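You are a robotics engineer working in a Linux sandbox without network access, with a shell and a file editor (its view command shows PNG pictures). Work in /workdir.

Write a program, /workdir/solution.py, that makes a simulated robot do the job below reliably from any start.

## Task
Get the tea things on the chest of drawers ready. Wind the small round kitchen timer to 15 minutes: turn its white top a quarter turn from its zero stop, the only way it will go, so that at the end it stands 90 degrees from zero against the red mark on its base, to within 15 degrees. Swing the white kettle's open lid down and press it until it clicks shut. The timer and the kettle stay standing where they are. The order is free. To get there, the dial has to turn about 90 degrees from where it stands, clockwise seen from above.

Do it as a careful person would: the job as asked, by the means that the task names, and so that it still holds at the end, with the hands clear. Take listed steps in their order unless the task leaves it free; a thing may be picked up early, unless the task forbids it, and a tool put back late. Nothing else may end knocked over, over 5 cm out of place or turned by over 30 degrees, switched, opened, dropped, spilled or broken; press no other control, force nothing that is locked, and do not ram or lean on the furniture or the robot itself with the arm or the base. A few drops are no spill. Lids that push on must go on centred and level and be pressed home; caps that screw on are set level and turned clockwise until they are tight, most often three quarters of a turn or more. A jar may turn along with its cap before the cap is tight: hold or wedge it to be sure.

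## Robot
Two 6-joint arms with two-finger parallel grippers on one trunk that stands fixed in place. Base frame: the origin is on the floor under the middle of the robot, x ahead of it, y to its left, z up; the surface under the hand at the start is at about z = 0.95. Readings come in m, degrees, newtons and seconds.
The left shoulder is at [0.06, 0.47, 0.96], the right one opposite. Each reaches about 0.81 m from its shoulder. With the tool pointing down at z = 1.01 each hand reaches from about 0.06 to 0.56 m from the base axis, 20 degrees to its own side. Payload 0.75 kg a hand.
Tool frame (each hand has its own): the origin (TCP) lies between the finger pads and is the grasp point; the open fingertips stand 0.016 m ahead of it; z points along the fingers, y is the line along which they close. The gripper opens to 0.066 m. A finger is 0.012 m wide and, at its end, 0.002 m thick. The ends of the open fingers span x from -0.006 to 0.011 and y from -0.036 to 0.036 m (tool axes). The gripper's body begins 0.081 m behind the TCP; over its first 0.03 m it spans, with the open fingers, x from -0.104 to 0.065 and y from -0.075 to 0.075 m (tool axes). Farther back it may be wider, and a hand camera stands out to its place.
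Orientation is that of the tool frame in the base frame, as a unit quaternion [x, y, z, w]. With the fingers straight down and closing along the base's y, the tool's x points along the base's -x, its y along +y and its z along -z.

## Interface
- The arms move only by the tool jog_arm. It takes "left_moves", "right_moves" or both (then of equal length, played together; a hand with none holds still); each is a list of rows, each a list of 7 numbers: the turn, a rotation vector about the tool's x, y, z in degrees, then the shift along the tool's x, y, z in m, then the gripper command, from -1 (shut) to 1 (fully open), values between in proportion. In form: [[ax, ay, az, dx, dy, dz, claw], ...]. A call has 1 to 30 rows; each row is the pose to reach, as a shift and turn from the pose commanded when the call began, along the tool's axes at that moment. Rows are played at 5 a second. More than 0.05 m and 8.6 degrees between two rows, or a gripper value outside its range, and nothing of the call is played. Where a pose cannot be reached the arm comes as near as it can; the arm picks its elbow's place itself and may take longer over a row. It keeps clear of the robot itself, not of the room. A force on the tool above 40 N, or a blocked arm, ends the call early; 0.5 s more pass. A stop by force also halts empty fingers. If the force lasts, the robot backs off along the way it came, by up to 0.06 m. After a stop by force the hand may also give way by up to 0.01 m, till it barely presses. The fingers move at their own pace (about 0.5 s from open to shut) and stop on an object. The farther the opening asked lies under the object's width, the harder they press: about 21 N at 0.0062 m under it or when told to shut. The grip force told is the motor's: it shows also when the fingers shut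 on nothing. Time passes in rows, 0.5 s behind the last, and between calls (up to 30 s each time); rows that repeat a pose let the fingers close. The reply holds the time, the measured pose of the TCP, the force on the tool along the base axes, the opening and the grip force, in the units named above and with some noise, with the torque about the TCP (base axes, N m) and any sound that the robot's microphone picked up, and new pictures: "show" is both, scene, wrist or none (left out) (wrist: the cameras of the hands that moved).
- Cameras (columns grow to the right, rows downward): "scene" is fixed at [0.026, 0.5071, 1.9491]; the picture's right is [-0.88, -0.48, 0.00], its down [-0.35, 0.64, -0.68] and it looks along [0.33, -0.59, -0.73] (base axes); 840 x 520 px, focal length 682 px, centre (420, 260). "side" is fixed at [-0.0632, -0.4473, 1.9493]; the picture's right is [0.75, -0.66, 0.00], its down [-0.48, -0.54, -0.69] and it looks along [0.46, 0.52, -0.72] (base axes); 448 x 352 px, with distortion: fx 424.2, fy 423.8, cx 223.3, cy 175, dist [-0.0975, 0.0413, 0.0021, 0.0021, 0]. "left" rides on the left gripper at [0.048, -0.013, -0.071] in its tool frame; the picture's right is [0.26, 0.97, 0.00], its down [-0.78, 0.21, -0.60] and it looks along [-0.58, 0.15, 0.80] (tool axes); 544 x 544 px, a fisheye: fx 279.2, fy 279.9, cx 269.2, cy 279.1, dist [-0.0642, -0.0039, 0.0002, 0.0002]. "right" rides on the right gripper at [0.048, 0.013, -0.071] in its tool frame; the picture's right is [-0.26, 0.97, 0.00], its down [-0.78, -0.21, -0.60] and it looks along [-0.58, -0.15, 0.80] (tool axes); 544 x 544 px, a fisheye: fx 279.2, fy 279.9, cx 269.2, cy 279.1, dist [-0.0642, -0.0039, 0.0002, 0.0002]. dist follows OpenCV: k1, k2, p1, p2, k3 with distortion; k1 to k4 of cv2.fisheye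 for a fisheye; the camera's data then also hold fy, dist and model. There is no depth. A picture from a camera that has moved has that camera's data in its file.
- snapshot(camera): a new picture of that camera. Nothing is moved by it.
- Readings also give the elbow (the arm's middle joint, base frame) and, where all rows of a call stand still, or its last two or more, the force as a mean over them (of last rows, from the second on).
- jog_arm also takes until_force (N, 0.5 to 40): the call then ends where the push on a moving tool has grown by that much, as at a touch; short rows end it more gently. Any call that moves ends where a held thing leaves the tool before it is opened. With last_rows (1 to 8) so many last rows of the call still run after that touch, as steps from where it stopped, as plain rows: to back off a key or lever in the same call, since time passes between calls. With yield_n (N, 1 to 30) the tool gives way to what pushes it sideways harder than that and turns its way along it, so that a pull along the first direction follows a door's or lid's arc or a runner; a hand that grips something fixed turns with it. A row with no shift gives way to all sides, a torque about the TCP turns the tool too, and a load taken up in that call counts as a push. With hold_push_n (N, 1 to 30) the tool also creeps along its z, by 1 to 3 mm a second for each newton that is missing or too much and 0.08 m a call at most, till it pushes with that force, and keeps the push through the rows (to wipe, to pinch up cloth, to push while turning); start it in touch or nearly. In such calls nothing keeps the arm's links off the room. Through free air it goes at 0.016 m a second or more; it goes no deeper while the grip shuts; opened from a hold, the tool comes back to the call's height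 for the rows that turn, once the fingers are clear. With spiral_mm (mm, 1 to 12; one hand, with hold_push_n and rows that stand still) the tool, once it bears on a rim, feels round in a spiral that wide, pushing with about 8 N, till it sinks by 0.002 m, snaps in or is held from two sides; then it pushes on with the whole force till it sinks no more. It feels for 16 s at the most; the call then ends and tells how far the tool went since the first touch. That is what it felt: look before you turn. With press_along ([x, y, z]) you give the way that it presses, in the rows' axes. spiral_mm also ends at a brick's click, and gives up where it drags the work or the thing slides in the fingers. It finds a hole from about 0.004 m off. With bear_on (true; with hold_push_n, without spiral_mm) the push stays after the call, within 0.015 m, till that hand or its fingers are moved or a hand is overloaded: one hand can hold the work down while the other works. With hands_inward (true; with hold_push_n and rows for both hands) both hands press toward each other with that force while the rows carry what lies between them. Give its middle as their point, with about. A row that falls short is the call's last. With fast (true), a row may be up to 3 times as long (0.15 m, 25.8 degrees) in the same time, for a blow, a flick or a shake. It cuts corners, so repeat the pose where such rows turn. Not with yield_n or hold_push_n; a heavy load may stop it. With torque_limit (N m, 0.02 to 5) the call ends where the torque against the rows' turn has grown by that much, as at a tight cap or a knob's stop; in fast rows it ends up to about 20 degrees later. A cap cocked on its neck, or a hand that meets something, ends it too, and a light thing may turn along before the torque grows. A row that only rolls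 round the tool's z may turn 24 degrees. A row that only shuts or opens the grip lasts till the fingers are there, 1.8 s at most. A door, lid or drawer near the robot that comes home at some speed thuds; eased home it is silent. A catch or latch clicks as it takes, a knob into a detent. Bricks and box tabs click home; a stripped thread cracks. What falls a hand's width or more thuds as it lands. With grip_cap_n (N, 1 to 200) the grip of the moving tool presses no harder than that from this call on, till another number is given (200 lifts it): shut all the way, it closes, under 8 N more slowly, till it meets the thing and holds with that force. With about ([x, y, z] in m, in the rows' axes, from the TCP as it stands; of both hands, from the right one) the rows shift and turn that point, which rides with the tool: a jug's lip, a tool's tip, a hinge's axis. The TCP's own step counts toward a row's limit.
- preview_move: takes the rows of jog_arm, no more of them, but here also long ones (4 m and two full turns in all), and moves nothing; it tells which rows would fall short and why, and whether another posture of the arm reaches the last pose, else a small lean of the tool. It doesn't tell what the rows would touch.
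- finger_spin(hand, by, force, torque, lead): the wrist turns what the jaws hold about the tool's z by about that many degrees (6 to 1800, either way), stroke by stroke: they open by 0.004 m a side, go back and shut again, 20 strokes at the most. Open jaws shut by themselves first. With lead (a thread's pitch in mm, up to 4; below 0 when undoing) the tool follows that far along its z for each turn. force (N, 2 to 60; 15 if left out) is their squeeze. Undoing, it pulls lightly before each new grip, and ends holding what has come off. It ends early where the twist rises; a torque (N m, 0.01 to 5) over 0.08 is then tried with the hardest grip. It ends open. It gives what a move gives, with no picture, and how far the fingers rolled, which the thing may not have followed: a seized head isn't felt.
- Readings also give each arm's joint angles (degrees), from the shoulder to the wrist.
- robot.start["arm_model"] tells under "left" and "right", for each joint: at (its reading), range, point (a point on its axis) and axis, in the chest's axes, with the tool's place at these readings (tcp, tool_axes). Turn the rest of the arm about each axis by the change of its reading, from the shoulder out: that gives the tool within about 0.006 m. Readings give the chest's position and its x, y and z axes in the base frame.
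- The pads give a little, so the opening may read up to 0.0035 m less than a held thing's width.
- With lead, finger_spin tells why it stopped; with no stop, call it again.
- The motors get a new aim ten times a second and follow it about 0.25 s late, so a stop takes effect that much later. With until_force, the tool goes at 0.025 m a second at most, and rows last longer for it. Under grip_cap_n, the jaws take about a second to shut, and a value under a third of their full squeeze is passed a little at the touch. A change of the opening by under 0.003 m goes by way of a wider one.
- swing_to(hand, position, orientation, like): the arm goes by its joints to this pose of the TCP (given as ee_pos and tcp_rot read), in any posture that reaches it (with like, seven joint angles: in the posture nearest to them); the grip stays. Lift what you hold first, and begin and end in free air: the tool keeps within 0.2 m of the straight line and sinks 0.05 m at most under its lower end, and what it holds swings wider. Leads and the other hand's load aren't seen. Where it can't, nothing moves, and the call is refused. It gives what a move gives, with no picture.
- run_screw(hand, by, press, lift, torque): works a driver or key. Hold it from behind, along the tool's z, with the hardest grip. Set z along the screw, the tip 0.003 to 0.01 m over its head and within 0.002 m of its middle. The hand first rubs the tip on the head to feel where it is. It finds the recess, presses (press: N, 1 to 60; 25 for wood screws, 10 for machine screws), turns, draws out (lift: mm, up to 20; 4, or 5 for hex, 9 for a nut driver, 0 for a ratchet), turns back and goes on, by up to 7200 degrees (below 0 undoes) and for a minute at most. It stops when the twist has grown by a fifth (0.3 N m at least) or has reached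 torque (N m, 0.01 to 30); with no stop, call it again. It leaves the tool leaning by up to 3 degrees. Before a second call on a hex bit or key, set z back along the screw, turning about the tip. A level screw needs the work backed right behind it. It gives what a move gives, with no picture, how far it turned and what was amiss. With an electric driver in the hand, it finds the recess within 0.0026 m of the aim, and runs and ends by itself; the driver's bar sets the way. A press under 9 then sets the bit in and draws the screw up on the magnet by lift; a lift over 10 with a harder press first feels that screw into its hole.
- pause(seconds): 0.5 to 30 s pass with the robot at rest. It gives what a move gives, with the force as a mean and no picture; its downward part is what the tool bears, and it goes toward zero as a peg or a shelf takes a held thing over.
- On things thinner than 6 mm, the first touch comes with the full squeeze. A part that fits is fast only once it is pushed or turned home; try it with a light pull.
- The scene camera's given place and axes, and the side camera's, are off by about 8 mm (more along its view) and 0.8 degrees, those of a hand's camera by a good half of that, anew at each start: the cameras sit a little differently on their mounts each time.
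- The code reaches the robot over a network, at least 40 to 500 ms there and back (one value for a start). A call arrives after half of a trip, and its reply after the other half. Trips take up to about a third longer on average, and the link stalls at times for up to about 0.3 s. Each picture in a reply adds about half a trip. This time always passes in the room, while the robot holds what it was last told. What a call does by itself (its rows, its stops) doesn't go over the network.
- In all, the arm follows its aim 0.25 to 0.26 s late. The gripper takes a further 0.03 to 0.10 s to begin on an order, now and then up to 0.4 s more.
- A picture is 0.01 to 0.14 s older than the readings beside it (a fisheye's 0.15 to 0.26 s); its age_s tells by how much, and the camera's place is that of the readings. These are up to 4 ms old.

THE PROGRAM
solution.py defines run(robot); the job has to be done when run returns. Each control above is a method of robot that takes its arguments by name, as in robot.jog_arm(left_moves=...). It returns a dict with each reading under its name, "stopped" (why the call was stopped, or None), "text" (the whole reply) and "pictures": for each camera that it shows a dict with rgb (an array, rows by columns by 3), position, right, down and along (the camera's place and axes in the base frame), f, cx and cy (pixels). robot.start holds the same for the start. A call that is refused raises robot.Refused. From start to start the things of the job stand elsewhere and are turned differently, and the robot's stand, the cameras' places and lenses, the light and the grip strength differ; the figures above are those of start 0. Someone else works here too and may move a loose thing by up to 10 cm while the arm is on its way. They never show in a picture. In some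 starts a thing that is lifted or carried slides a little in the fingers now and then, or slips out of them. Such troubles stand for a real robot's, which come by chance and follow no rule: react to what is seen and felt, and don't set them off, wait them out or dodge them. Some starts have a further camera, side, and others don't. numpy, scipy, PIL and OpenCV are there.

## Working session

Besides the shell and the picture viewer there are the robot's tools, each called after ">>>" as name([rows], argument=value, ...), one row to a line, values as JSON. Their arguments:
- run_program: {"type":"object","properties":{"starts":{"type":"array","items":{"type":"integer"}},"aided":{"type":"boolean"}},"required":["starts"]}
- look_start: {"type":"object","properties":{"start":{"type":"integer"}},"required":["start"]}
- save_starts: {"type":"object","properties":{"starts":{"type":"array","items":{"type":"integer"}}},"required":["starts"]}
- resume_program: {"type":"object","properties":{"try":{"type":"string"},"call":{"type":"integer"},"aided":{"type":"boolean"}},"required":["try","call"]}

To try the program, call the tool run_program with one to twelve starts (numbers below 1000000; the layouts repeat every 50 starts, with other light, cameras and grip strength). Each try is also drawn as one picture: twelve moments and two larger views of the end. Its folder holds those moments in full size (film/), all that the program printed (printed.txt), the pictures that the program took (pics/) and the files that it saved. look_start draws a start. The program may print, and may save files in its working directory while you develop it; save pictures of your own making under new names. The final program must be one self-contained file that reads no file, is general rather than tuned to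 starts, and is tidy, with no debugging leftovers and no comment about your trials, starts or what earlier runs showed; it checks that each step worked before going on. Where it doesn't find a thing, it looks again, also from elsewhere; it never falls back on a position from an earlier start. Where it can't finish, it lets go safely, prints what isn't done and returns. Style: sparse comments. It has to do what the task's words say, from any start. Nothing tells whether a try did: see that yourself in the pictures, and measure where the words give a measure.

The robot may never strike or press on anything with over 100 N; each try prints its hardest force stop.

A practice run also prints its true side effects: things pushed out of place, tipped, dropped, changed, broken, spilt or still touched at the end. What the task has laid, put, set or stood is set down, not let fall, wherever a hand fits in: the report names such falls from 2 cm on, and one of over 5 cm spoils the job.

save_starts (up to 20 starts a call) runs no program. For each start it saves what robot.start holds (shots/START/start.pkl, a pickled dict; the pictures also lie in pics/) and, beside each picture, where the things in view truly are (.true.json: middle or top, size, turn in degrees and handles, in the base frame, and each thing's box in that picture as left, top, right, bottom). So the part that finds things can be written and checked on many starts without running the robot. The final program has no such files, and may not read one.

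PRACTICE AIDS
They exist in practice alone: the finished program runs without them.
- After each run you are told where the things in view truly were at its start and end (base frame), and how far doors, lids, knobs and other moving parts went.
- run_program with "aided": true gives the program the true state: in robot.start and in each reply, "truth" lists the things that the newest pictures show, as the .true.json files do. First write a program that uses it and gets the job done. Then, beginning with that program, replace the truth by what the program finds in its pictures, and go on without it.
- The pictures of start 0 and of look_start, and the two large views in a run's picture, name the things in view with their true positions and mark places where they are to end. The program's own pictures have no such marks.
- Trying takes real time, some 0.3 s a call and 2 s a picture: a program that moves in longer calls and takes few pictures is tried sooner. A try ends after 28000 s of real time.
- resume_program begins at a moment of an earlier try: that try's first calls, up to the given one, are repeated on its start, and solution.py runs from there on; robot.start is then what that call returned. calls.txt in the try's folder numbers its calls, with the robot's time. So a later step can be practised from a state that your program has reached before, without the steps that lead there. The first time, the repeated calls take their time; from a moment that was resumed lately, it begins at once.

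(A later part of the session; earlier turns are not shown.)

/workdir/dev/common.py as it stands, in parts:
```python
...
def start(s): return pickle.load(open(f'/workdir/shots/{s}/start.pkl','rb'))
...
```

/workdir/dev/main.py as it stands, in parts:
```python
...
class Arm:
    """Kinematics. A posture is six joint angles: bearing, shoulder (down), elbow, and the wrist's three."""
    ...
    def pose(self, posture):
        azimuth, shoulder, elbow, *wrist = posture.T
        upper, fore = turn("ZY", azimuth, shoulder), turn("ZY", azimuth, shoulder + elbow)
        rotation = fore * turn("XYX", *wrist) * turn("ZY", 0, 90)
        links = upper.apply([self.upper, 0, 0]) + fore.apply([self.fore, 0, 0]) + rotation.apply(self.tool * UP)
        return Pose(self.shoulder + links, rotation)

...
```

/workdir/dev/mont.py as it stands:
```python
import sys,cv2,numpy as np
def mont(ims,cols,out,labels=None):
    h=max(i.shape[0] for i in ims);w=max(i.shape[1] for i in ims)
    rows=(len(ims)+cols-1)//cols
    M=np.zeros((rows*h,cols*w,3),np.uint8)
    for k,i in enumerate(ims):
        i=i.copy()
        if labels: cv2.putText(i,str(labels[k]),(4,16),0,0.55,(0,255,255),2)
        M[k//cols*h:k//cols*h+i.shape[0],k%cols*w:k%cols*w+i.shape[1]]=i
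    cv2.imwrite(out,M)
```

```bash
cd /workdir/dev; cat > j3.py <<'E'
from common import *
from main import *
import sys
np.set_printoptions(suppress=True,precision=2,linewidth=200)
for run,s in(('009_start0',0),('009_start8',8)):
    L=pickle.load(open(f'../runs/{run}/log.pkl','rb'))['calls'];print(run)
    for c in L[6:44]:
        A=Arm(start(s),c['side']);q=c['read'];p0=A.pose(q);P=A.pose(q+np.eye(6)*.01)
        Jv=(P.position-p0.position)/np.radians(.01);Jw=(P.rotation*p0.rotation.inv()).as_rotvec()/np.radians(.01)
        print((c['aim']-q)[:5],(Jv@c['F']+Jw@c['T'])[:5],c['F'])
E
python3 j3.py
```

```text
009_start0
[ 0.07 -0.1  -0.79 -0.13  0.18] [-0.19  1.21  5.07 -0.14  3.25] [-8.8 13.5 -6.8]
[-0.12 -0.13 -0.68  0.02  0.19] [ 0.44 -0.    2.17  0.17  1.5 ] [-3.6  8.  -2.2]
[-0.16  0.22 -0.85  0.26  0.34] [ 0.09 -2.31 -1.85  0.05 -0.1 ] [ 0.8 -0.7  5.8]
[ 0.05  0.27 -1.14  0.12  0.6 ] [ 0.21 -0.8   0.69 -0.    0.84] [-2.1  4.6  0.7]
[ 0.22 -0.02 -1.23 -0.04  0.59] [-0.1   1.07  4.59 -0.25  2.82] [-8.1 12.9 -5.3]
[ 0.31 -0.34 -0.84 -0.19  0.13] [-0.21  1.5   4.48 -0.12  2.58] [-7.4 11.4 -5.9]
[ 0.13  0.04 -0.57  0.03  0.18] [-0.32 -1.26 -0.03 -0.25  0.87] [-2.1  2.1  3.2]
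[-0.08 -0.06 -0.25  0.01  0.15] [ 0.49 -1.3   0.13  0.09  0.61] [-1.3  4.2  1.9]
[-0.16 -0.29 -0.02 -0.06  0.07] [ 0.52 -1.13 -0.64  0.27  0.07] [0.8 1.1 2.4]
[-0.15 -0.28 -0.07 -0.06  0.11] [ 0.33 -3.43 -3.3   0.31 -0.58] [ 2.9 -3.1  8.8]
[-0.16  2.24  1.22  0.    0.43] [  0.05 -11.22  -8.64   0.16  -1.02] [ 2.  -3.1 25.2]
[-0.25  2.18  0.76 -0.15  0.57] [  0.55 -10.75  -8.88   0.21  -1.24] [ 4.1 -4.8 25. ]
[-0.1  -0.29 -0.02 -0.18  0.05] [ 0.41 -5.41 -7.26  0.15 -2.41] [  8.5 -12.   14.9]
[ 0.04 -0.22 -0.24 -0.17  0.08] [ 0.38 -1.36 -0.6   0.15 -0.02] [-0.1  1.9  2.1]
[ 0.14 -2.03 -0.22  0.01 -0.09] [-0.47 -0.16 -4.5  -0.12 -3.39] [  7.6 -14.8   4.8]
[ 0.12 -2.1  -0.44  0.02 -0.19] [-0.43  2.46  0.75 -0.06 -0.49] [ 1.6 -4.5 -3.7]
[-0.01  0.05 -0.7   0.1  -0.12] [-0.2   0.31  3.01 -0.18  2.22] [-5.8  8.7 -3.4]
[-0.21 -0.05 -0.77  0.21  0.05] [0.08 0.31 3.06 0.05 2.29] [-5.6  9.2 -3. ]
[-0.17 -0.24 -0.41  0.09 -0.09] [0.72 1.47 5.04 0.21 2.95] [-6.7 14.3 -6.9]
[-0.07  0.02 -0.33 -0.07  0.16] [ 0.34 -2.43 -1.99  0.16 -0.09] [ 1.4 -0.7  6.3]
[ 0.05  0.1  -0.53 -0.24  0.46] [ 0.46 -1.92 -1.15  0.29 -0.05] [0.3 1.4 3.7]
[ 0.09 -0.02 -0.74  0.01  0.19] [ 0.06  0.7   3.4  -0.1   2.07] [-6.  10.1 -3.5]
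[ 0.01 -0.3  -0.47  0.31 -0.16] [-0.04  1.38  5.19 -0.    3.11] [-9.  14.5 -5.7]
[ 0.02 -0.33 -0.41  0.22 -0.13] [-0.49 -0.82  0.61 -0.25  1.21] [-3.1  2.9  2.3]
[ 0.06  0.9   0.42  0.22 -0.08] [-0.06 -8.48 -7.33 -0.09 -0.99] [ 3.3 -5.7 20.7]
[-0.02  0.7   0.7   0.08 -0.05] [ 0.34 -9.1  -9.61 -0.01 -2.54] [  7.6 -11.4  22.6]
[ 0.06 -0.4  -0.26  0.12 -0.33] [-0.1  -0.2   1.81  0.01  1.58] [-4.   6.4 -0.2]
[-0.   -0.41 -0.24  0.24 -0.32] [-0.48 -0.14  1.91 -0.25  1.71] [-5.   5.9 -0.1]
[ 0.04 -1.95 -0.52 -0.19 -0.02] [-0.43  1.26 -1.64 -0.05 -1.91] [ 4.3 -9.  -0.1]
[-0.02 -1.98 -0.28 -0.03  0.03] [ 0.11  0.25 -3.63  0.06 -2.8 ] [  7.9 -12.3   4.3]
[-0.1  -0.02 -0.48  0.03 -0.17] [0.29 0.54 2.92 0.09 1.99] [-4.4  8.5 -3.8]
[-0.04 -0.16 -0.74  0.1   0.07] [0.46 1.08 4.53 0.17 2.85] [-6.6 12.9 -6.1]
[-0.18 -0.16 -0.73  0.3   0.14] [ 0.08  1.31  4.72 -0.08  2.99] [-7.5 12.6 -5.7]
[-0.1   0.04 -0.92  0.04  0.4 ] [0.38 0.14 2.45 0.17 2.06] [-3.9  7.9 -1. ]
[-0.09 -0.05 -0.6  -0.03  0.08] [0.18 0.38 3.32 0.   2.29] [-5.9 10.7 -2.6]
[-0.05  0.   -0.67 -0.12  0.17] [ 0.25 -0.91  1.51  0.03  1.45] [-4.1  7.7  0.4]
[-0.07  2.92  1.28  0.2   0.36] [ -0.16 -15.59 -13.19  -0.13  -2.17] [ 5.1 -9.2 35.9]
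[ 0.01 -0.02  0.04 -0.02 -0.02] [ 0.09 -1.22 -2.52  0.17 -1.09] [ 3.8 -5.9  4.1]
009_start8
[-0.12 -0.4  -0.77  0.04  0.13] [1.11 3.72 7.34 0.09 6.2 ] [-18.6 -26.4 -12.1]
[-0.13 -0.15 -1.15  0.05  0.37] [-0.06  3.93  7.01 -0.12  5.76] [-15.5 -25.7 -11.7]
[-0.18 -0.02 -1.41  0.23  0.43] [0.58 3.3  6.23 0.06 5.2 ] [-15.5 -23.3  -9.4]
[-0.17 -0.11 -1.26  0.23  0.36] [ 0.29 -3.02 -2.17  0.06 -0.45] [1.8 4.  6.8]
[-0.04 -0.19  0.35  0.1  -0.28] [-0.21 -1.49 -1.8  -0.03 -1.14] [3.8 5.4 3.7]
[-0.   -1.17 -0.37  0.03  0.01] [-0.13 -0.44 -3.8   0.11 -4.29] [11.3 17.9  6.1]
[ 0.06  0.23 -0.45  0.1   0.12] [-0.16 -1.91 -2.41  0.   -1.54] [4.5 6.8 6.1]
[ 0.06  1.25 -0.71  0.15  0.36] [-0.29 -1.77 -0.52 -0.16  0.73] [-0.5 -2.1  3.7]
[ 0.04  1.13 -0.8   0.08  0.41] [ 0.54  2.85  5.74 -0.04  5.01] [-14.1 -20.9 -10.3]
[-0.03  0.9  -0.27  0.07  0.01] [0.1  2.12 4.29 0.01 3.91] [ -9.8 -15.9  -6.5]
[-0.05  1.13 -0.21  0.13  0.28] [-0.27 -4.24 -3.69  0.01 -1.5 ] [5.2 7.4 9.8]
[-0.11  0.69  0.13  0.21  0.03] [-0.48 -2.34 -1.62 -0.08 -0.26] [2.4 2.  5.4]
[-0.15  0.19  0.75  0.28 -0.55] [0.64 4.08 7.16 0.06 5.9 ] [-17.2 -26.1 -12.2]
[-0.19 -0.35  1.08  0.39 -0.58] [-0.53 -3.67 -4.62 -0.02 -3.05] [ 9.6 13.8  9.5]
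[-0.11 -0.85  0.22  0.09 -0.02] [ 0.27 -3.22 -6.31  0.17 -5.3 ] [14.2 24.5  9.8]
[-0.06 -1.36  0.82  0.01 -0.8 ] [0.16 3.5  3.17 0.05 1.38] [-4.7 -7.2 -8.3]
[-0.02 -1.82  0.57 -0.   -0.32] [-0.73 -3.07 -7.74 -0.13 -7.19] [20.9 31.3 10.7]
[ 0.06 -0.13 -0.45  0.07  0.32] [-0.49 -1.16 -2.89 -0.12 -2.67] [ 7.9 11.1  3.8]
[ 0.06  0.78 -0.4   0.21  0.09] [0.57 4.   7.48 0.08 6.3 ] [-18.2 -27.7 -11.7]
[ 0.01  1.18 -1.01  0.18  0.48] [ 0.07  3.68  6.89 -0.14  5.74] [-15.9 -25.9 -10.3]
[-0.    0.89 -0.69  0.27  0.21] [ 0.07  0.55  5.08 -0.13  5.67] [-15.7 -25.5  -4.3]
[0.02 2.4  0.22 0.22 0.22] [ 0.12 -3.26  2.03 -0.    4.28] [-13.4 -21.6   2.3]
[ 0.01  2.18  0.65  0.1  -0.06] [-0.1  -3.52  2.06 -0.3   4.75] [-12.8 -21.7   3.8]
[-0.03  0.52 -0.01  0.25 -0.26] [-0.04 -0.11  3.38 -0.11  4.2 ] [-11.2 -18.4  -1.9]
[-0.03  0.47  0.1   0.25 -0.32] [-0.54  2.84  4.99 -0.29  4.22] [-10.4 -19.   -7.4]
[-0.01 -1.58  0.25  0.14 -0.35] [ 0.49 -2.28 -6.22  0.27 -6.06] [15.  26.4 11.8]
[-0.06 -1.27 -0.23  0.11  0.14] [-0.51 -2.95 -7.15 -0.09 -6.68] [17.9 27.9 15. ]
[-0.04  1.57 -0.75  0.29  0.41] [ 0.17 -2.16 -0.94  0.11  0.42] [-0.9 -0.9  4.4]
[ 0.    1.41 -0.77  0.2   0.33] [ 0.11 -2.12 -1.1   0.11  0.24] [0.  0.4 4.8]
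[ 0.02  1.13 -0.24  0.07 -0.01] [ 0.19 -3.22 -2.45  0.23 -0.71] [2.4 4.5 7.5]
[ 0.02  0.77  0.54  0.08 -0.31] [-0.09 -1.14  0.55  0.02  1.46] [-3.7 -6.4  1.2]
[ 0.04  0.36  0.31  0.05 -0.13] [-0.21 -3.52 -4.1   0.11 -2.5 ] [ 7.8 11.9  8.9]
[ 0.05  0.06  0.22  0.   -0.2 ] [-0.17  0.32  0.84 -0.08  0.97] [-1.3 -2.8 -0.3]
[ 0.02 -0.28 -0.35  0.08  0.24] [-0.23 -2.31 -4.12  0.08 -3.36] [ 9.9 15.2  6.9]
[-0.05 -0.58 -0.52  0.16  0.26] [ 0.09 -3.54 -6.72  0.12 -5.73] [15.5 25.9 10.8]
[-0.08 -0.94 -0.28  0.11 -0.07] [ 0.12  3.74  3.46 -0.19  1.65] [-5.  -7.7 -8.5]
[-0.05 -1.44  0.04  0.09 -0.23] [ 0.4   2.24  0.3   0.12 -1.22] [ 2.2  4.9 -3.9]
[ 0.02  0.18 -0.17  0.08  0.13] [ 0.13 -1.63 -2.19  0.13 -1.4 ] [4.6 7.8 4.9]
```

```bash
cd /workdir; grep -n hold_push runs/*/solution.py | cut -c1-260; for r in 004_start0 005_start25 005_start34 006_start25 007_start0 007_start25; do echo == $r; tail -n 30 runs/$r/printed.txt | cut -c1-170; done | head -150
```

```text
runs/007_start0/solution.py:240:        kw=dict(hold_push_n=press,press_along=[float(x) for x in ax],about=[float(x) for x in TIPS])
runs/007_start25/solution.py:240:        kw=dict(hold_push_n=press,press_along=[float(x) for x in ax],about=[float(x) for x in TIPS])
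runs/008_start0/solution.py:476:        self.play([self.aim] * 15, hold_push_n=force, press_along=down.tolist())
runs/008_start8/solution.py:476:        self.play([self.aim] * 15, hold_push_n=force, press_along=down.tolist())
runs/009_start0/solution.py:484:        self.play([self.aim] * 15, hold_push_n=force, press_along=down.tolist())
runs/009_start8/solution.py:484:        self.play([self.aim] * 15, hold_push_n=force, press_along=down.tolist())
== 004_start0
open t 19.7 p [0.2977 0.0944 1.0312] rv [-102.9   -2.3    2.3] F [-5.9, 6.5, 10.4] T [-0.12, -0.26, 0.02] w 0.0652 0.0 q [57.7, 14.7, 0.0, 76.2, -0.1, 86.1, -45.2] None [
  look open [('dial', [0.318, 0.089, 1.003], 42.7, None, None), ('kettle lid', [0.551, -0.113, 1.206], 81.8, None, None), ('kitchen timer', [0.311, 0.089, 0.973], None, -
 ->[0.2977 0.0944 1.1512] t 23.0 p [0.3005 0.0916 1.137 ] rv [-102.8   -0.9    0.9] F [-10.0, 18.1, -14.6] T [-0.21, -0.17, 0.02] w 0.0657 0.0 q [57.6, 22.6, 0.0, 43.4, -
  look up [('dial', [0.31, 0.09, 0.998], 42.3, None, None), ('kettle lid', [0.551, -0.113, 1.206], 81.8, None, None), ('kitchen timer', [0.31, 0.09, 0.967], None, -46.0, 
 ->[0.3005 0.4709 1.1583] t 26.4 p [0.3039 0.4689 1.1537] rv [-0.6  1.5 -0.5] F [5.9, 0.1, -1.8] T [-0.1, -0.35, -0.04] w 0.0657 0.1 q [-0.1, -18.2, 0.0, 90.8, 0.5, 109.0
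 ->[ 0.35 -0.35  1.27] t 28.4 p [ 0.3528 -0.3484  1.262 ] rv [ 20.1 -38.   -0.1] F [1.6, 0.3, -8.3] T [-0.04, 0.37, 0.07] w 0.066 0.1 q [24.2, -22.5, 0.0, 80.5, -2.7, 84.
 ->[ 0.55   -0.1809  1.233 ] t 30.7 p [ 0.5467 -0.1826  1.2425] rv [ 47.6 -70.7  -2.3] F [-16.5, -6.2, -9.4] T [-0.24, 0.22, 0.16] w 0.0 16.3 q [23.5, 6.1, 0.0, 73.1, 35.
 ->[ 0.55   -0.171   1.2316] t 31.8 p [ 0.5509 -0.1726  1.2333] rv [ 46.  -70.3  -0.8] F [-16.7, -8.7, -11.0] T [-0.06, 0.22, 0.15] w 0.0 16.6 q [24.5, 7.6, 0.0, 72.6, 34
82 ->[ 0.55   -0.1413  1.2274] t 33.2 p [ 0.5497 -0.1396  1.2293] rv [ 46.  -69.9  -0.7] F [-16.3, -9.7, -10.8] T [-0.16, 0.27, 0.2] w 0.0 16.4 q [28.8, 10.5, 0.0, 69.1, 
  look 82 [('dial', [0.31, 0.09, 0.998], 41.3, None, None), ('kettle lid', [0.551, -0.105, 1.205], 74.1, None, None), ('kitchen timer', [0.31, 0.09, 0.967], None, -46.0, 
65 ->[ 0.55   -0.1175  1.2297] t 34.6 p [ 0.5499 -0.117   1.2292] rv [ 45.4 -70.1   0. ] F [-17.3, -10.8, -10.5] T [-0.08, 0.17, 0.09] w 0.0 16.1 q [31.5, 13.1, 0.0, 65.7
  look 65 [('dial', [0.31, 0.09, 0.998], 41.2, None, None), ('kettle lid', [0.551, -0.063, 1.149], -0.0, None, None), ('kitchen timer', [0.31, 0.09, 0.967], None, -46.0, 
50 ->[ 0.55   -0.0968  1.2257] t 36.1 p [ 0.5503 -0.0964  1.2261] rv [ 45.6 -70.   -0. ] F [-16.7, -12.3, -10.9] T [-0.15, 0.25, 0.16] w 0.0 16.5 q [33.8, 15.6, 0.0, 62.5
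  look 50 [('dial', [0.31, 0.09, 0.998], 41.0, None, None), ('kettle lid', [0.551, -0.063, 1.149], -0.0, None, None), ('kitchen timer', [0.31, 0.09, 0.967], None, -46.0, 
35 ->[ 0.55   -0.0778  1.2166] t 37.7 p [ 0.5495 -0.0784  1.2168] rv [ 45.7 -70.   -0.3] F [-17.3, -11.9, -9.6] T [-0.19, 0.28, 0.1] w 0.0 16.8 q [35.8, 17.4, 0.0, 61.6, 
  look 35 [('dial', [0.31, 0.09, 0.998], 40.9, None, None), ('kettle lid', [0.551, -0.063, 1.149], -0.0, None, None), ('kitchen timer', [0.31, 0.09, 0.967], None, -46.0, 
20 ->[ 0.55   -0.0618  1.2028] t 39.2 p [ 0.5504 -0.0615  1.2022] rv [ 44.5 -69.6   0.4] F [-16.2, -13.3, -10.0] T [-0.19, 0.32, 0.06] w 0.0 16.2 q [37.6, 19.5, 0.0, 61.2
  look 20 [('dial', [0.31, 0.09, 0.998], 40.7, None, None), ('kettle lid', [0.551, -0.063, 1.149], -0.0, None, None), ('kitchen timer', [0.31, 0.09, 0.967], None, -46.0, 
10 ->[ 0.55   -0.0533  1.1916] t 40.5 p [ 0.5511 -0.0523  1.1992] rv [ 45.2 -70.9   0.2] F [0.0, -0.6, 5.6] T [-0.22, 0.23, 0.11] w 0.0 16.4 q [38.3, 20.4, 0.0, 61.2, 14.
  look 10 [('dial', [0.31, 0.09, 0.998], 40.6, None, None), ('kettle lid', [0.551, -0.063, 1.149], -0.0, None, None), ('kitchen timer', [0.31, 0.09, 0.967], None, -46.0, 
4 ->[ 0.55   -0.0493  1.1842] t 41.8 p [ 0.5507 -0.0493  1.1867] rv [ 45.1 -70.9   0.1] F [9.5, 6.3, 9.9] T [-0.13, 0.2, 0.12] w 0.0 16.6 q [38.7, 20.4, 0.0, 63.6, 14.2, 
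  look 4 [('dial', [0.31, 0.09, 0.998], 40.4, None, None), ('kettle lid', [0.551, -0.063, 1.149], -0.0, None, None), ('kitchen timer', [0.31, 0.09, 0.967], None, -46.0, 0
-2 ->[ 0.55   -0.046   1.1764] t 43.2 p [ 0.5493 -0.0467  1.1862] rv [ 45.9 -71.4  -0.5] F [16.7, 11.4, 19.4] T [0.0, 0.19, 0.1] w 0.0 16.1 q [39.0, 20.3, 0.0, 64.1, 14.6
  look -2 [('dial', [0.31, 0.09, 0.998], 40.3, None, None), ('kettle lid', [0.551, -0.063, 1.149], -0.0, None, None), ('kitchen timer', [0.31, 0.09, 0.967], None, -46.0, 
-8 ->[ 0.55   -0.0436  1.1683] t 44.6 p [ 0.549  -0.0469  1.1861] rv [ 46.2 -71.8  -0.8] F [19.0, 12.9, 26.5] T [-0.13, 0.04, 0.05] w 0.0 15.9 q [39.0, 20.1, 0.0, 64.8, 1
  look -8 [('dial', [0.31, 0.09, 0.998], 40.2, None, None), ('kettle lid', [0.551, -0.063, 1.149], -0.0, None, None), ('kitchen timer', [0.31, 0.09, 0.967], None, -46.0, 
-14 ->[ 0.55  -0.042  1.16 ] t 46.2 p [ 0.5481 -0.0461  1.1859] rv [ 46.1 -72.9  -0.9] F [-3.5, -2.2, -4.1] T [0.04, -0.17, 0.0] w 0.0 0.0 q [39.2, 19.7, 0.0, 65.9, 14.9,
  look -14 [('dial', [0.31, 0.09, 0.998], 40.0, None, None), ('kettle lid', [0.551, -0.063, 1.149], -0.0, None, None), ('kitchen timer', [0.31, 0.09, 0.967], None, -46.0,
 ->[ 0.5481 -0.0461  1.2459] t 48.9 p [ 0.5451 -0.0484  1.2511] rv [ 46.6 -73.2  -1.3] F [-19.7, -16.7, -15.1] T [0.24, -0.17, -0.05] w 0.0 0.1 q [39.2, 21.8, 0.0, 50.3, 
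  look up [('dial', [0.31, 0.09, 0.998], 39.7, None, None), ('kettle lid', [0.551, -0.063, 1.149], -0.0, None, None), ('kitchen timer', [0.31, 0.09, 0.967], None, -46.0, 
== 005_start25
  look 160 hi [('dial', [0.3, 0.127, 0.998], 0.0, None, None), ('kettle lid', [0.551, -0.113, 1.206], 81.8, None, None), ('kitchen timer', [0.3, 0.127, 0.967], None, -178
 ->[0.3   0.127 1.058] t 30.1 p [0.2998 0.1266 1.0581] rv [105.1   0.2   0.3] F [11.7, -16.9, 7.8] T [0.23, 0.28, 0.05] w 0.0657 0.0 q [54.9, 11.7, 0.0, 75.3, 0.4, 92.9, 
  look 160 lo [('dial', [0.3, 0.127, 0.998], 0.0, None, None), ('kettle lid', [0.551, -0.113, 1.206], 81.8, None, None), ('kitchen timer', [0.3, 0.127, 0.967], None, -178
 ->[0.3155 0.069  1.053 ] t 31.6 p [0.3146 0.0747 1.0646] rv [105.1   1.6  -0.6] F [-11.1, 19.5, -12.4] T [-0.42, -0.1, -0.03] w 0.0657 0.0 q [57.2, 22.1, 0.0, 58.5, 0.0,
  look 160 back [('dial', [0.3, 0.127, 0.998], 0.0, None, None), ('kettle lid', [0.551, -0.113, 1.206], 81.8, None, None), ('kitchen timer', [0.3, 0.127, 0.967], None, -1
 ->[0.3155 0.069  1.158 ] t 33.0 p [0.3179 0.0686 1.1317] rv [ 1.051e+02 -1.000e-01 -2.000e-01] F [-1.9, 4.3, -2.3] T [0.29, 0.19, -0.03] w 0.0657 0.0 q [57.4, 37.5, 0.0,
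 ->[0.3   0.127 1.158] t 36.8 p [0.299  0.1205 1.15  ] rv [-15.1   0.9   0.7] F [14.3, -22.7, 15.5] T [-0.05, 0.03, -0.01] w 0.0657 0.1 q [55.6, 19.2, 0.0, 45.9, 0.1, 116
 ->[0.3   0.127 1.158] t 40.0 p [0.3    0.1285 1.157 ] rv [-1.001e+02  1.000e-01 -1.000e-01] F [4.3, -7.8, 0.7] T [0.0, -0.15, 0.06] w 0.0657 0.0 q [54.9, 17.4, 0.0, 47.2
  look -45 hi [('dial', [0.3, 0.127, 0.998], 0.0, None, None), ('kettle lid', [0.551, -0.113, 1.206], 81.8, None, None), ('kitchen timer', [0.3, 0.127, 0.967], None, -178
 ->[0.3   0.127 1.058] t 41.8 p [0.3019 0.1265 1.0605] rv [-1.001e+02  1.000e-01 -1.000e-01] F [12.6, -17.5, 7.9] T [0.39, 0.15, -0.01] w 0.0657 0.1 q [54.8, 12.0, 0.0, 7
  look -45 lo [('dial', [0.3, 0.127, 0.998], 0.0, None, None), ('kettle lid', [0.551, -0.113, 1.206], 81.8, None, None), ('kitchen timer', [0.3, 0.127, 0.967], None, -178
 ->[0.3104 0.1861 1.053 ] t 43.3 p [0.308  0.1862 1.0527] rv [-100.    -0.5    0.5] F [10.1, -13.7, 4.9] T [0.33, 0.15, 0.05] w 0.0657 0.0 q [48.8, 3.0, 0.0, 87.8, 0.1, 8
  look -45 back [('dial', [0.3, 0.127, 0.998], 0.0, None, None), ('kettle lid', [0.551, -0.113, 1.206], 81.8, None, None), ('kitchen timer', [0.3, 0.127, 0.967], None, -1
 ->[0.3113 0.191  1.008 ] t 44.9 p [0.3115 0.1911 1.0156] rv [-100.    -0.8    0.7] F [5.8, -7.1, 6.8] T [0.39, 0.18, -0.01] w 0.0657 0.0 q [47.9, 2.9, 0.0, 95.0, 0.1, 81
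  look -45 backlow [('dial', [0.3, 0.127, 0.998], 0.0, None, None), ('kettle lid', [0.551, -0.113, 1.206], 81.8, None, None), ('kitchen timer', [0.3, 0.127, 0.967], None,
 ->[0.3104 0.1861 1.158 ] t 46.5 p [0.311  0.1883 1.1575] rv [-100.     0.     0.2] F [-11.6, 13.4, -14.7] T [-0.24, -0.22, -0.07] w 0.0657 0.1 q [48.3, 7.3, 0.0, 61.7, -
 ->[0.3   0.127 1.158] t 48.9 p [0.3007 0.1276 1.1604] rv [-154.8   -0.     0.2] F [-12.5, 18.8, -19.0] T [-0.32, -0.23, 0.03] w 0.0657 0.0 q [54.9, 17.9, 0.0, 45.9, -0.1
  look -100 hi [('dial', [0.3, 0.127, 0.998], 0.0, None, None), ('kettle lid', [0.551, -0.113, 1.206], 81.8, None, None), ('kitchen timer', [0.3, 0.127, 0.967], None, -17
 ->[0.3   0.127 1.058] t 50.6 p [0.3005 0.1244 1.0458] rv [-155.    -0.3   -1.8] F [12.7, -18.5, 6.7] T [0.31, 0.33, 0.03] w 0.0657 0.1 q [55.2, 13.4, 0.0, 75.2, 0.0, 93.
  look -100 lo [('dial', [0.3, 0.127, 0.998], 0.0, None, None), ('kettle lid', [0.551, -0.113, 1.206], 81.8, None, None), ('kitchen timer', [0.3, 0.127, 0.967], None, -17
 ->[0.3544 0.1523 1.053 ] t 52.2 p [0.3511 0.155  1.0575] rv [-155.2    0.     0.5] F [-7.7, 6.5, -8.0] T [0.14, -0.04, 0.05] w 0.0657 0.0 q [47.2, 13.5, 0.0, 72.8, 0.1, 
  look -100 back [('dial', [0.3, 0.127, 0.998], 0.0, None, None), ('kettle lid', [0.551, -0.113, 1.206], 81.8, None, None), ('kitchen timer', [0.3, 0.127, 0.967], None, -
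 ->[0.3544 0.1523 1.158 ] t 53.7 p [0.3527 0.154  1.1634] rv [-155.2    0.4    1.5] F [-16.1, 17.3, -19.1] T [-0.19, -0.24, 0.0] w 0.0657 0.1 q [47.1, 20.7, 0.0, 40.7, 0.
 ->[0.3   0.127 1.158] t 56.3 p [0.3056 0.1226 1.1481] rv [145.7  -1.8  -0.8] F [15.2, -20.1, 14.1] T [0.24, 0.03, 0.08] w 0.0657 0.1 q [54.8, 20.5, 0.0, 44.3, -0.1, 117.
  look -160 hi [('dial', [0.3, 0.127, 0.998], 0.0, None, None), ('kettle lid', [0.551, -0.113, 1.206], 81.8, None, None), ('kitchen timer', [0.3, 0.127, 0.967], None, -17
 ->[0.3   0.127 1.058] t 58.0 p [0.2992 0.1277 1.0589] rv [ 1.447e+02 -1.000e-01 -1.000e-01] F [13.8, -16.8, 7.3] T [0.27, 0.28, 0.0] w 0.0657 0.1 q [55.1, 11.5, 0.0, 75.
  look -160 lo [('dial', [0.3, 0.127, 0.998], 0.0, None, None), ('kettle lid', [0.551, -0.113, 1.206], 81.8, None, None), ('kitchen timer', [0.3, 0.127, 0.967], None, -17
 ->[0.3491 0.0926 1.053 ] t 59.5 p [0.3448 0.0952 1.0648] rv [144.5   1.4   0.6] F [-12.5, 15.0, -8.6] T [0.19, 0.0, 0.05] w 0.0657 0.0 q [52.7, 22.4, 0.0, 58.0, 0.1, 98.
  look -160 back [('dial', [0.3, 0.127, 0.998], 0.0, None, None), ('kettle lid', [0.551, -0.113, 1.206], 81.8, None, None), ('kitchen timer', [0.3, 0.127, 0.967], None, -
 ->[0.3491 0.0926 1.158 ] t 61.0 p [0.349  0.0902 1.1323] rv [1.447e+02 0.000e+00 1.000e-01] F [-1.6, 0.5, 0.9] T [0.31, 0.22, -0.02] w 0.0657 0.0 q [52.7, 37.8, 0.0, 17.
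== 005_start34
  look 160 hi [('dial', [0.284, -0.121, 0.998], 0.0, None, None), ('kettle lid', [0.551, -0.063, 1.206], 81.8, None, None), ('kitchen timer', [0.284, -0.121, 0.967], None
 ->[ 0.284 -0.121  1.058] t 30.5 p [ 0.284  -0.1203  1.0575] rv [-1.427e+02 -1.000e-01  2.000e-01] F [12.2, 17.7, 8.5] T [-0.4, 0.15, 0.04] w 0.0658 0.0 q [57.4, 11.0, 0.
  look 160 lo [('dial', [0.284, -0.121, 0.998], 0.0, None, None), ('kettle lid', [0.551, -0.063, 1.206], 81.8, None, None), ('kitchen timer', [0.284, -0.121, 0.967], None
 ->[ 0.3317 -0.0846  1.053 ] t 32.1 p [ 0.3273 -0.088   1.0661] rv [-142.6    1.6   -0.7] F [-13.8, -19.9, -11.5] T [0.3, -0.34, -0.06] w 0.0658 0.0 q [54.9, 21.2, 0.0, 5
  look 160 back [('dial', [0.284, -0.121, 0.998], 0.0, None, None), ('kettle lid', [0.551, -0.063, 1.206], 81.8, None, None), ('kitchen timer', [0.284, -0.121, 0.967], No
 ->[ 0.3317 -0.0846  1.158 ] t 33.4 p [ 0.3315 -0.0845  1.1417] rv [-142.6    0.5   -0.4] F [-10.4, -13.7, -10.1] T [0.29, -0.19, -0.03] w 0.0658 0.0 q [54.7, 36.5, 0.0, 
 ->[ 0.284 -0.121  1.158] t 37.2 p [ 0.2902 -0.1161  1.1455] rv [97.4  1.5  0.8] F [14.9, 22.5, 12.8] T [0.11, -0.16, 0.01] w 0.0658 0.0 q [57.1, 18.9, 0.0, 47.4, -0.3, 1
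 ->[ 0.284 -0.121  1.158] t 40.4 p [ 0.2818 -0.1225  1.1584] rv [12.4  0.2  0.1] F [3.0, 2.3, -3.5] T [0.41, -0.17, 0.09] w 0.0658 0.0 q [57.3, 16.2, 0.0, 48.8, 0.3, 115.
  look -45 hi [('dial', [0.284, -0.121, 0.998], 0.0, None, None), ('kettle lid', [0.551, -0.063, 1.206], 81.8, None, None), ('kitchen timer', [0.284, -0.121, 0.967], None
 ->[ 0.284 -0.121  1.058] t 42.2 p [ 0.2834 -0.1201  1.0582] rv [11.9  0.   0. ] F [11.9, 18.1, 7.2] T [-0.33, 0.33, 0.03] w 0.0658 0.2 q [57.4, 11.0, 0.0, 76.1, 0.0, 92.
  look -45 lo [('dial', [0.284, -0.121, 0.998], 0.0, None, None), ('kettle lid', [0.551, -0.063, 1.206], 81.8, None, None), ('kitchen timer', [0.284, -0.121, 0.967], None
 ->[ 0.2254 -0.1338  1.053 ] t 43.8 p [ 0.2261 -0.1337  1.055 ] rv [12.2 -0.3 -0.2] F [8.7, 17.1, 7.0] T [-0.23, 0.2, -0.02] w 0.0658 0.0 q [63.9, 2.9, 0.0, 87.5, -0.3, 8
  look -45 back [('dial', [0.284, -0.121, 0.998], 0.0, None, None), ('kettle lid', [0.551, -0.063, 1.206], 81.8, None, None), ('kitchen timer', [0.284, -0.121, 0.967], No
 ->[ 0.2205 -0.1349  1.008 ] t 45.4 p [ 0.2202 -0.1359  1.0088] rv [12.3 -0.2  0.3] F [7.7, 16.1, 4.7] T [-0.45, 0.1, 0.0] w 0.0658 0.0 q [64.4, 2.7, 0.0, 96.6, 0.1, 80.5
  look -45 backlow [('dial', [0.284, -0.121, 0.998], 0.0, None, None), ('kettle lid', [0.551, -0.063, 1.206], 81.8, None, None), ('kitchen timer', [0.284, -0.121, 0.967],
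 ->[ 0.2254 -0.1338  1.158 ] t 47.0 p [ 0.2217 -0.1379  1.1639] rv [12.3 -0.8  1. ] F [-7.9, -14.3, -13.7] T [0.27, -0.05, 0.0] w 0.0658 0.1 q [64.1, 5.2, 0.0, 63.2, 0.0,
 ->[ 0.284 -0.121  1.158] t 49.4 p [ 0.2838 -0.1212  1.161 ] rv [-42.1   0.3   0. ] F [-13.4, -18.9, -18.4] T [0.31, -0.3, 0.04] w 0.0658 0.1 q [57.3, 16.9, 0.0, 47.2, 0.
  look -100 hi [('dial', [0.284, -0.121, 0.998], 0.0, None, None), ('kettle lid', [0.551, -0.063, 1.206], 81.8, None, None), ('kitchen timer', [0.284, -0.121, 0.967], Non
 ->[ 0.284 -0.121  1.058] t 51.1 p [ 0.2869 -0.1168  1.0456] rv [-43.   -0.4  -1.7] F [11.9, 19.4, 7.3] T [-0.3, 0.29, 0.03] w 0.0658 0.0 q [57.3, 13.0, 0.0, 75.7, 0.0, 9
  look -100 lo [('dial', [0.284, -0.121, 0.998], 0.0, None, None), ('kettle lid', [0.551, -0.063, 1.206], 81.8, None, None), ('kitchen timer', [0.284, -0.121, 0.967], Non
 ->[ 0.2399 -0.0803  1.053 ] t 52.7 p [ 0.2395 -0.085   1.0544] rv [-42.8  -0.5   0.1] F [-2.5, -7.1, -7.2] T [-0.06, 0.14, 0.07] w 0.0658 0.0 q [65.2, 12.9, 0.0, 74.2, -
  look -100 back [('dial', [0.284, -0.121, 0.998], 0.0, None, None), ('kettle lid', [0.551, -0.063, 1.206], 81.8, None, None), ('kitchen timer', [0.284, -0.121, 0.967], N
 ->[ 0.2399 -0.0803  1.158 ] t 54.1 p [ 0.2385 -0.0837  1.1682] rv [-43.1   0.2   1.8] F [-9.1, -19.7, -17.0] T [0.19, -0.13, -0.03] w 0.0658 0.0 q [65.3, 19.6, 0.0, 41.4
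 ->[ 0.284 -0.121  1.158] t 56.7 p [ 0.2861 -0.1132  1.1454] rv [-101.8   -1.5   -1.1] F [14.1, 24.8, 16.7] T [-0.4, 0.15, 0.03] w 0.0658 0.1 q [57.4, 19.0, 0.0, 47.3, 0.
  look -160 hi [('dial', [0.284, -0.121, 0.998], 0.0, None, None), ('kettle lid', [0.551, -0.063, 1.206], 81.8, None, None), ('kitchen timer', [0.284, -0.121, 0.967], Non
 ->[ 0.284 -0.121  1.058] t 58.5 p [ 0.283  -0.1211  1.0582] rv [-102.7   -0.    -0.2] F [11.2, 17.8, 8.1] T [-0.3, 0.31, 0.02] w 0.0658 0.0 q [57.4, 10.8, 0.0, 76.5, 0.1
  look -160 lo [('dial', [0.284, -0.121, 0.998], 0.0, None, None), ('kettle lid', [0.551, -0.063, 1.206], 81.8, None, None), ('kitchen timer', [0.284, -0.121, 0.967], Non
 ->[ 0.2972 -0.0625  1.053 ] t 60.0 p [ 0.2969 -0.0681  1.0654] rv [-103.1    1.5    0.5] F [-12.1, -20.6, -10.6] T [0.42, -0.13, 0.08] w 0.0658 0.0 q [59.5, 21.4, 0.0, 5
  look -160 back [('dial', [0.284, -0.121, 0.998], 0.0, None, None), ('kettle lid', [0.551, -0.063, 1.206], 81.8, None, None), ('kitchen timer', [0.284, -0.121, 0.967], N
 ->[ 0.2972 -0.0625  1.158 ] t 61.4 p [ 0.2979 -0.0631  1.1415] rv [-103.1    0.5    0.3] F [-8.7, -16.4, -11.1] T [0.34, -0.13, 0.06] w 0.0658 0.1 q [59.8, 36.0, 0.0, 18
== 006_start25
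   dial [0.3114 0.1394 0.9967] 1.0 1.0
   in tool [ 0.   0.6 14.8]
0.009 t 51.5 p [0.3151 0.1383 1.0211] lead [-0.8  1.3  3.3] rv [-10.    0.1   0.1] F [5.2, -9.4, 6.5] Tz 0.02 w 0.0661 0.1 []
  look servo [[[0.305, 0.133, 0.998], 74.7], [[0.305, 0.133, 0.967], 81.0, 0]]
   dial [0.3114 0.1393 0.9966] 0.98 1.0
   in tool [-0.2  0.3  8.5]
-0.004 t 53.0 p [0.316  0.1386 1.0114] lead [-1.5  1.3  0.5] rv [-10.   -0.1  -0.2] F [3.4, -6.0, 6.6] Tz 0.03 w 0.0661 0.1 []
  look in [[[0.305, 0.133, 0.998], 74.6], [[0.305, 0.133, 0.967], 81.0, 0]]
   dial [0.311  0.1395 0.9965] 0.97 0.95
   in tool [ 1.1  0.1 -1.1]
shut t 54.9 p [0.3156 0.1389 1.01  ] lead [-1.1  1.   1.9] rv [-10.    0.1  -0.3] F [0.4, -0.9, 4.3] Tz 0.02 w 0.0605 33.0 []
  look shut [[[0.306, 0.134, 0.998], 74.7], [[0.306, 0.134, 0.967], 81.0, 0]]
press t 56.3 p [0.3157 0.1392 1.01  ] lead [-1.2  0.7 -6.1] rv [-10.1  -0.4  -0.7] F [6.9, -11.6, 20.8] Tz 0.03 w 0.0605 32.9 []
turn t 57.9 p [0.315  0.1377 1.0103] lead [-1.2  0.2 -6.4] rv [-39.7  -1.1  -0.8] F [-2.3, 3.0, 9.0] Tz 0.04 w 0.0605 33.0 []
  look turn [[[0.306, 0.134, 0.998], 104.0], [[0.305, 0.134, 0.968], 80.0, 1]]
   dial [0.3115 0.1402 0.9972] 0.96 0.95
turn t 59.6 p [0.3123 0.1372 1.0105] lead [-0.2 -0.6 -6.6] rv [-69.7  -0.7  -0.2] F [-9.1, 9.9, 4.1] Tz 0.05 w 0.0605 33.0 []
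  look turn [[[0.304, 0.135, 0.998], 130.2], [[0.304, 0.135, 0.968], 76.0, 1]]
   dial [0.3106 0.1414 0.9974] 0.92 0.95
turn t 61.4 p [0.3105 0.1364 1.0106] lead [-0.4 -0.2 -6.7] rv [-99.9  -0.3  -0.3] F [-5.9, 7.3, 5.2] Tz 0.08 w 0.0605 32.7 []
  look turn [[[0.305, 0.135, 0.998], 160.0], [[0.304, 0.135, 0.968], 76.0, 1]]
   dial [0.3112 0.141  0.9975] 0.88 0.95
unpress t 62.8 p [0.3102 0.1381 1.0111] lead [-0.1 -1.9  0.8] rv [-100.2    0.6   -0.8] F [-9.7, 14.4, -0.6] Tz -0.03 w 0.0605 32.6 []
open t 64.0 p [0.311  0.1381 1.0105] lead [-0.9 -1.9  1.4] rv [-100.2    1.    -0.9] F [-7.8, 9.4, -3.1] Tz -0.04 w 0.0659 0.0 []
  look open [[[0.305, 0.137, 0.998], 158.6], [[0.305, 0.137, 0.967], 74.0, 0]]
   dial [0.3111 0.1427 0.9971] 0.88 0.91
   in tool [ 0.4 -0.5 -2.6]
up t 66.5 p [0.3107 0.1375 1.0796] lead [-0.6 -1.3  2.3] rv [-99.9   0.9  -0.9] F [-11.6, 17.7, -10.7] Tz 0.02 w 0.0659 0.1 []
  look up [[[0.305, 0.137, 0.998], 158.3], [[0.305, 0.137, 0.967], 74.0, 0]]
   dial [0.3121 0.1423 0.9982] 1.0 1.0
== 007_start0
   in tool [11.9 -3.2  5.3]
0.016 t 58.2 p [0.2835 0.0748 1.0373] lead [-0.2  4.3 30.9] rv [-12.7   0.1   0.1] F [10.8, -18.5, 5.2] Tz -0.04 w 0.0661 0.1 []
  look servo [[[0.295, 0.087, 0.998], 154.3], [[0.295, 0.087, 0.967], -81.0, 0]]
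   dial [0.2901 0.078  0.9995] 0.98 1.0
   in tool [-9.8  4.5 21.8]
0.009 t 60.0 p [0.2917 0.0775 1.0308] lead [ 2.1  3.9 24.6] rv [-12.4  -0.4  -0.3] F [5.9, -12.0, 4.8] Tz 0.03 w 0.0661 0.1 []
  look servo [[[0.295, 0.087, 0.998], 154.1], [[0.295, 0.087, 0.967], -81.0, 0]]
   dial [0.2798 0.0773 1.0077] 1.0 0.14
   in tool [ 7.8 -2.7  7. ]
-0.002 t 61.5 p [0.2853 0.0788 1.0164] lead [ 0.5  1.5 29.9] rv [-12.5   0.1   0.2] F [10.2, -17.1, 4.7] Tz -0.04 w 0.0661 0.1 []
  look in [[[0.295, 0.087, 0.998], 154.0], [[0.295, 0.087, 0.967], -81.0, 0]]
   dial [0.2909 0.0779 0.9989] 0.95 0.98
   in tool [-9.6  0.3  1.5]
shut t 63.0 p [0.2847 0.079  1.0167] lead [ 1.1  1.3 29.6] rv [-12.5   0.1   0.2] F [9.3, -15.0, 2.7] Tz -0.03 w 0.0602 21.9 []
  look shut [[[0.295, 0.087, 0.998], 154.0], [[0.295, 0.087, 0.967], -81.0, 0]]
press t 65.1 p [0.2847 0.0792 1.0163] lead [0. 0. 0.] rv [-12.5  -0.9  -0.7] F [7.2, -10.4, 13.0] Tz 0.04 w 0.0602 20.9 []
  look press [[[0.295, 0.087, 0.998], 154.0], [[0.295, 0.087, 0.967], -81.0, 0]]
turn t 70.7 p [0.2857 0.0756 1.0143] lead [0. 0. 0.] rv [-101.8   -2.1    2.5] F [2.7, 3.1, 7.9] Tz 0.1 w 0.0594 20.3 []
  look turn [[[0.288, 0.077, 0.998], 218.1], [[0.288, 0.077, 0.967], -104.0, 0]]
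   dial [0.2844 0.0675 0.9997] 0.88 0.94
   in tool [-11.6  -0.2  -1.1]
unpress t 72.0 p [0.2835 0.0766 1.0144] lead [ 2.2 -1.   3.9] rv [-102.1   -1.7    2.1] F [-2.1, 10.1, 0.2] Tz 0.03 w 0.0594 19.8 []
  look unpress [[[0.286, 0.078, 0.998], 217.2], [[0.285, 0.078, 0.967], -105.0, 0]]
open t 73.5 p [0.2804 0.0763 1.0098] lead [ 5.3 -0.7  8.5] rv [-102.2   -1.1    1.1] F [-1.8, 6.3, -0.5] Tz 0.02 w 0.0657 0.0 []
  look open [[[0.285, 0.078, 0.998], 217.0], [[0.285, 0.078, 0.967], -105.0, 0]]
```

```bash
cd /workdir/dev; cat > j4.py <<'E'
from common import *
import sys,re
for run in sorted(glob.glob('../runs/'+sys.argv[1]+'/log.pkl')):
    L=pickle.load(open(run,'rb'))
    if not isinstance(L,dict) or 'calls' not in L: continue
    L=L['calls']
    e=np.array([c['read'][2] for c in L]);F=np.array([np.linalg.norm(c['F']) for c in L])
    print(run[8:-8],[(a,int(F[(e>=a)&(e<a+10)].max())) for a in range(10,120,10) if ((e>=a)&(e<a+10)).any()])
E
python3 j4.py '00[89]*'
python3 - <<'E'
import re,glob,numpy as np
for f in sorted(glob.glob('/workdir/runs/00[345]*/printed.txt')):
    r=re.findall(r'F \[([^\]]*)\].* q \[([^\]]*)\]',open(f).read())
    if not r: continue
    F=np.array([np.linalg.norm(eval(a)) for a,b in r]);e=np.array([eval(b)[3] for a,b in r])-11
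    print(f[14:26],[(a,int(F[(e>=a)&(e<a+10)].max())) for a in range(0,120,10) if ((e>=a)&(e<a+10)).any()])
E
```

```text
008_start0 []
008_start8 []
009_start0 [(40, 20), (50, 6), (60, 37), (70, 4), (80, 31)]
009_start8 [(20, 39), (30, 32), (50, 34), (70, 5)]
003_start0/p [(30, 27), (40, 24), (50, 21), (60, 19), (70, 18)]
004_start0/p [(30, 29), (50, 35), (60, 21), (70, 6)]
005_start25/ [(0, 5), (20, 30), (30, 32), (40, 25), (50, 23), (60, 23), (70, 17), (80, 18)]
005_start34/ [(0, 21), (20, 31), (30, 33), (40, 26), (50, 21), (60, 23), (70, 20), (80, 18), (90, 17)]
```

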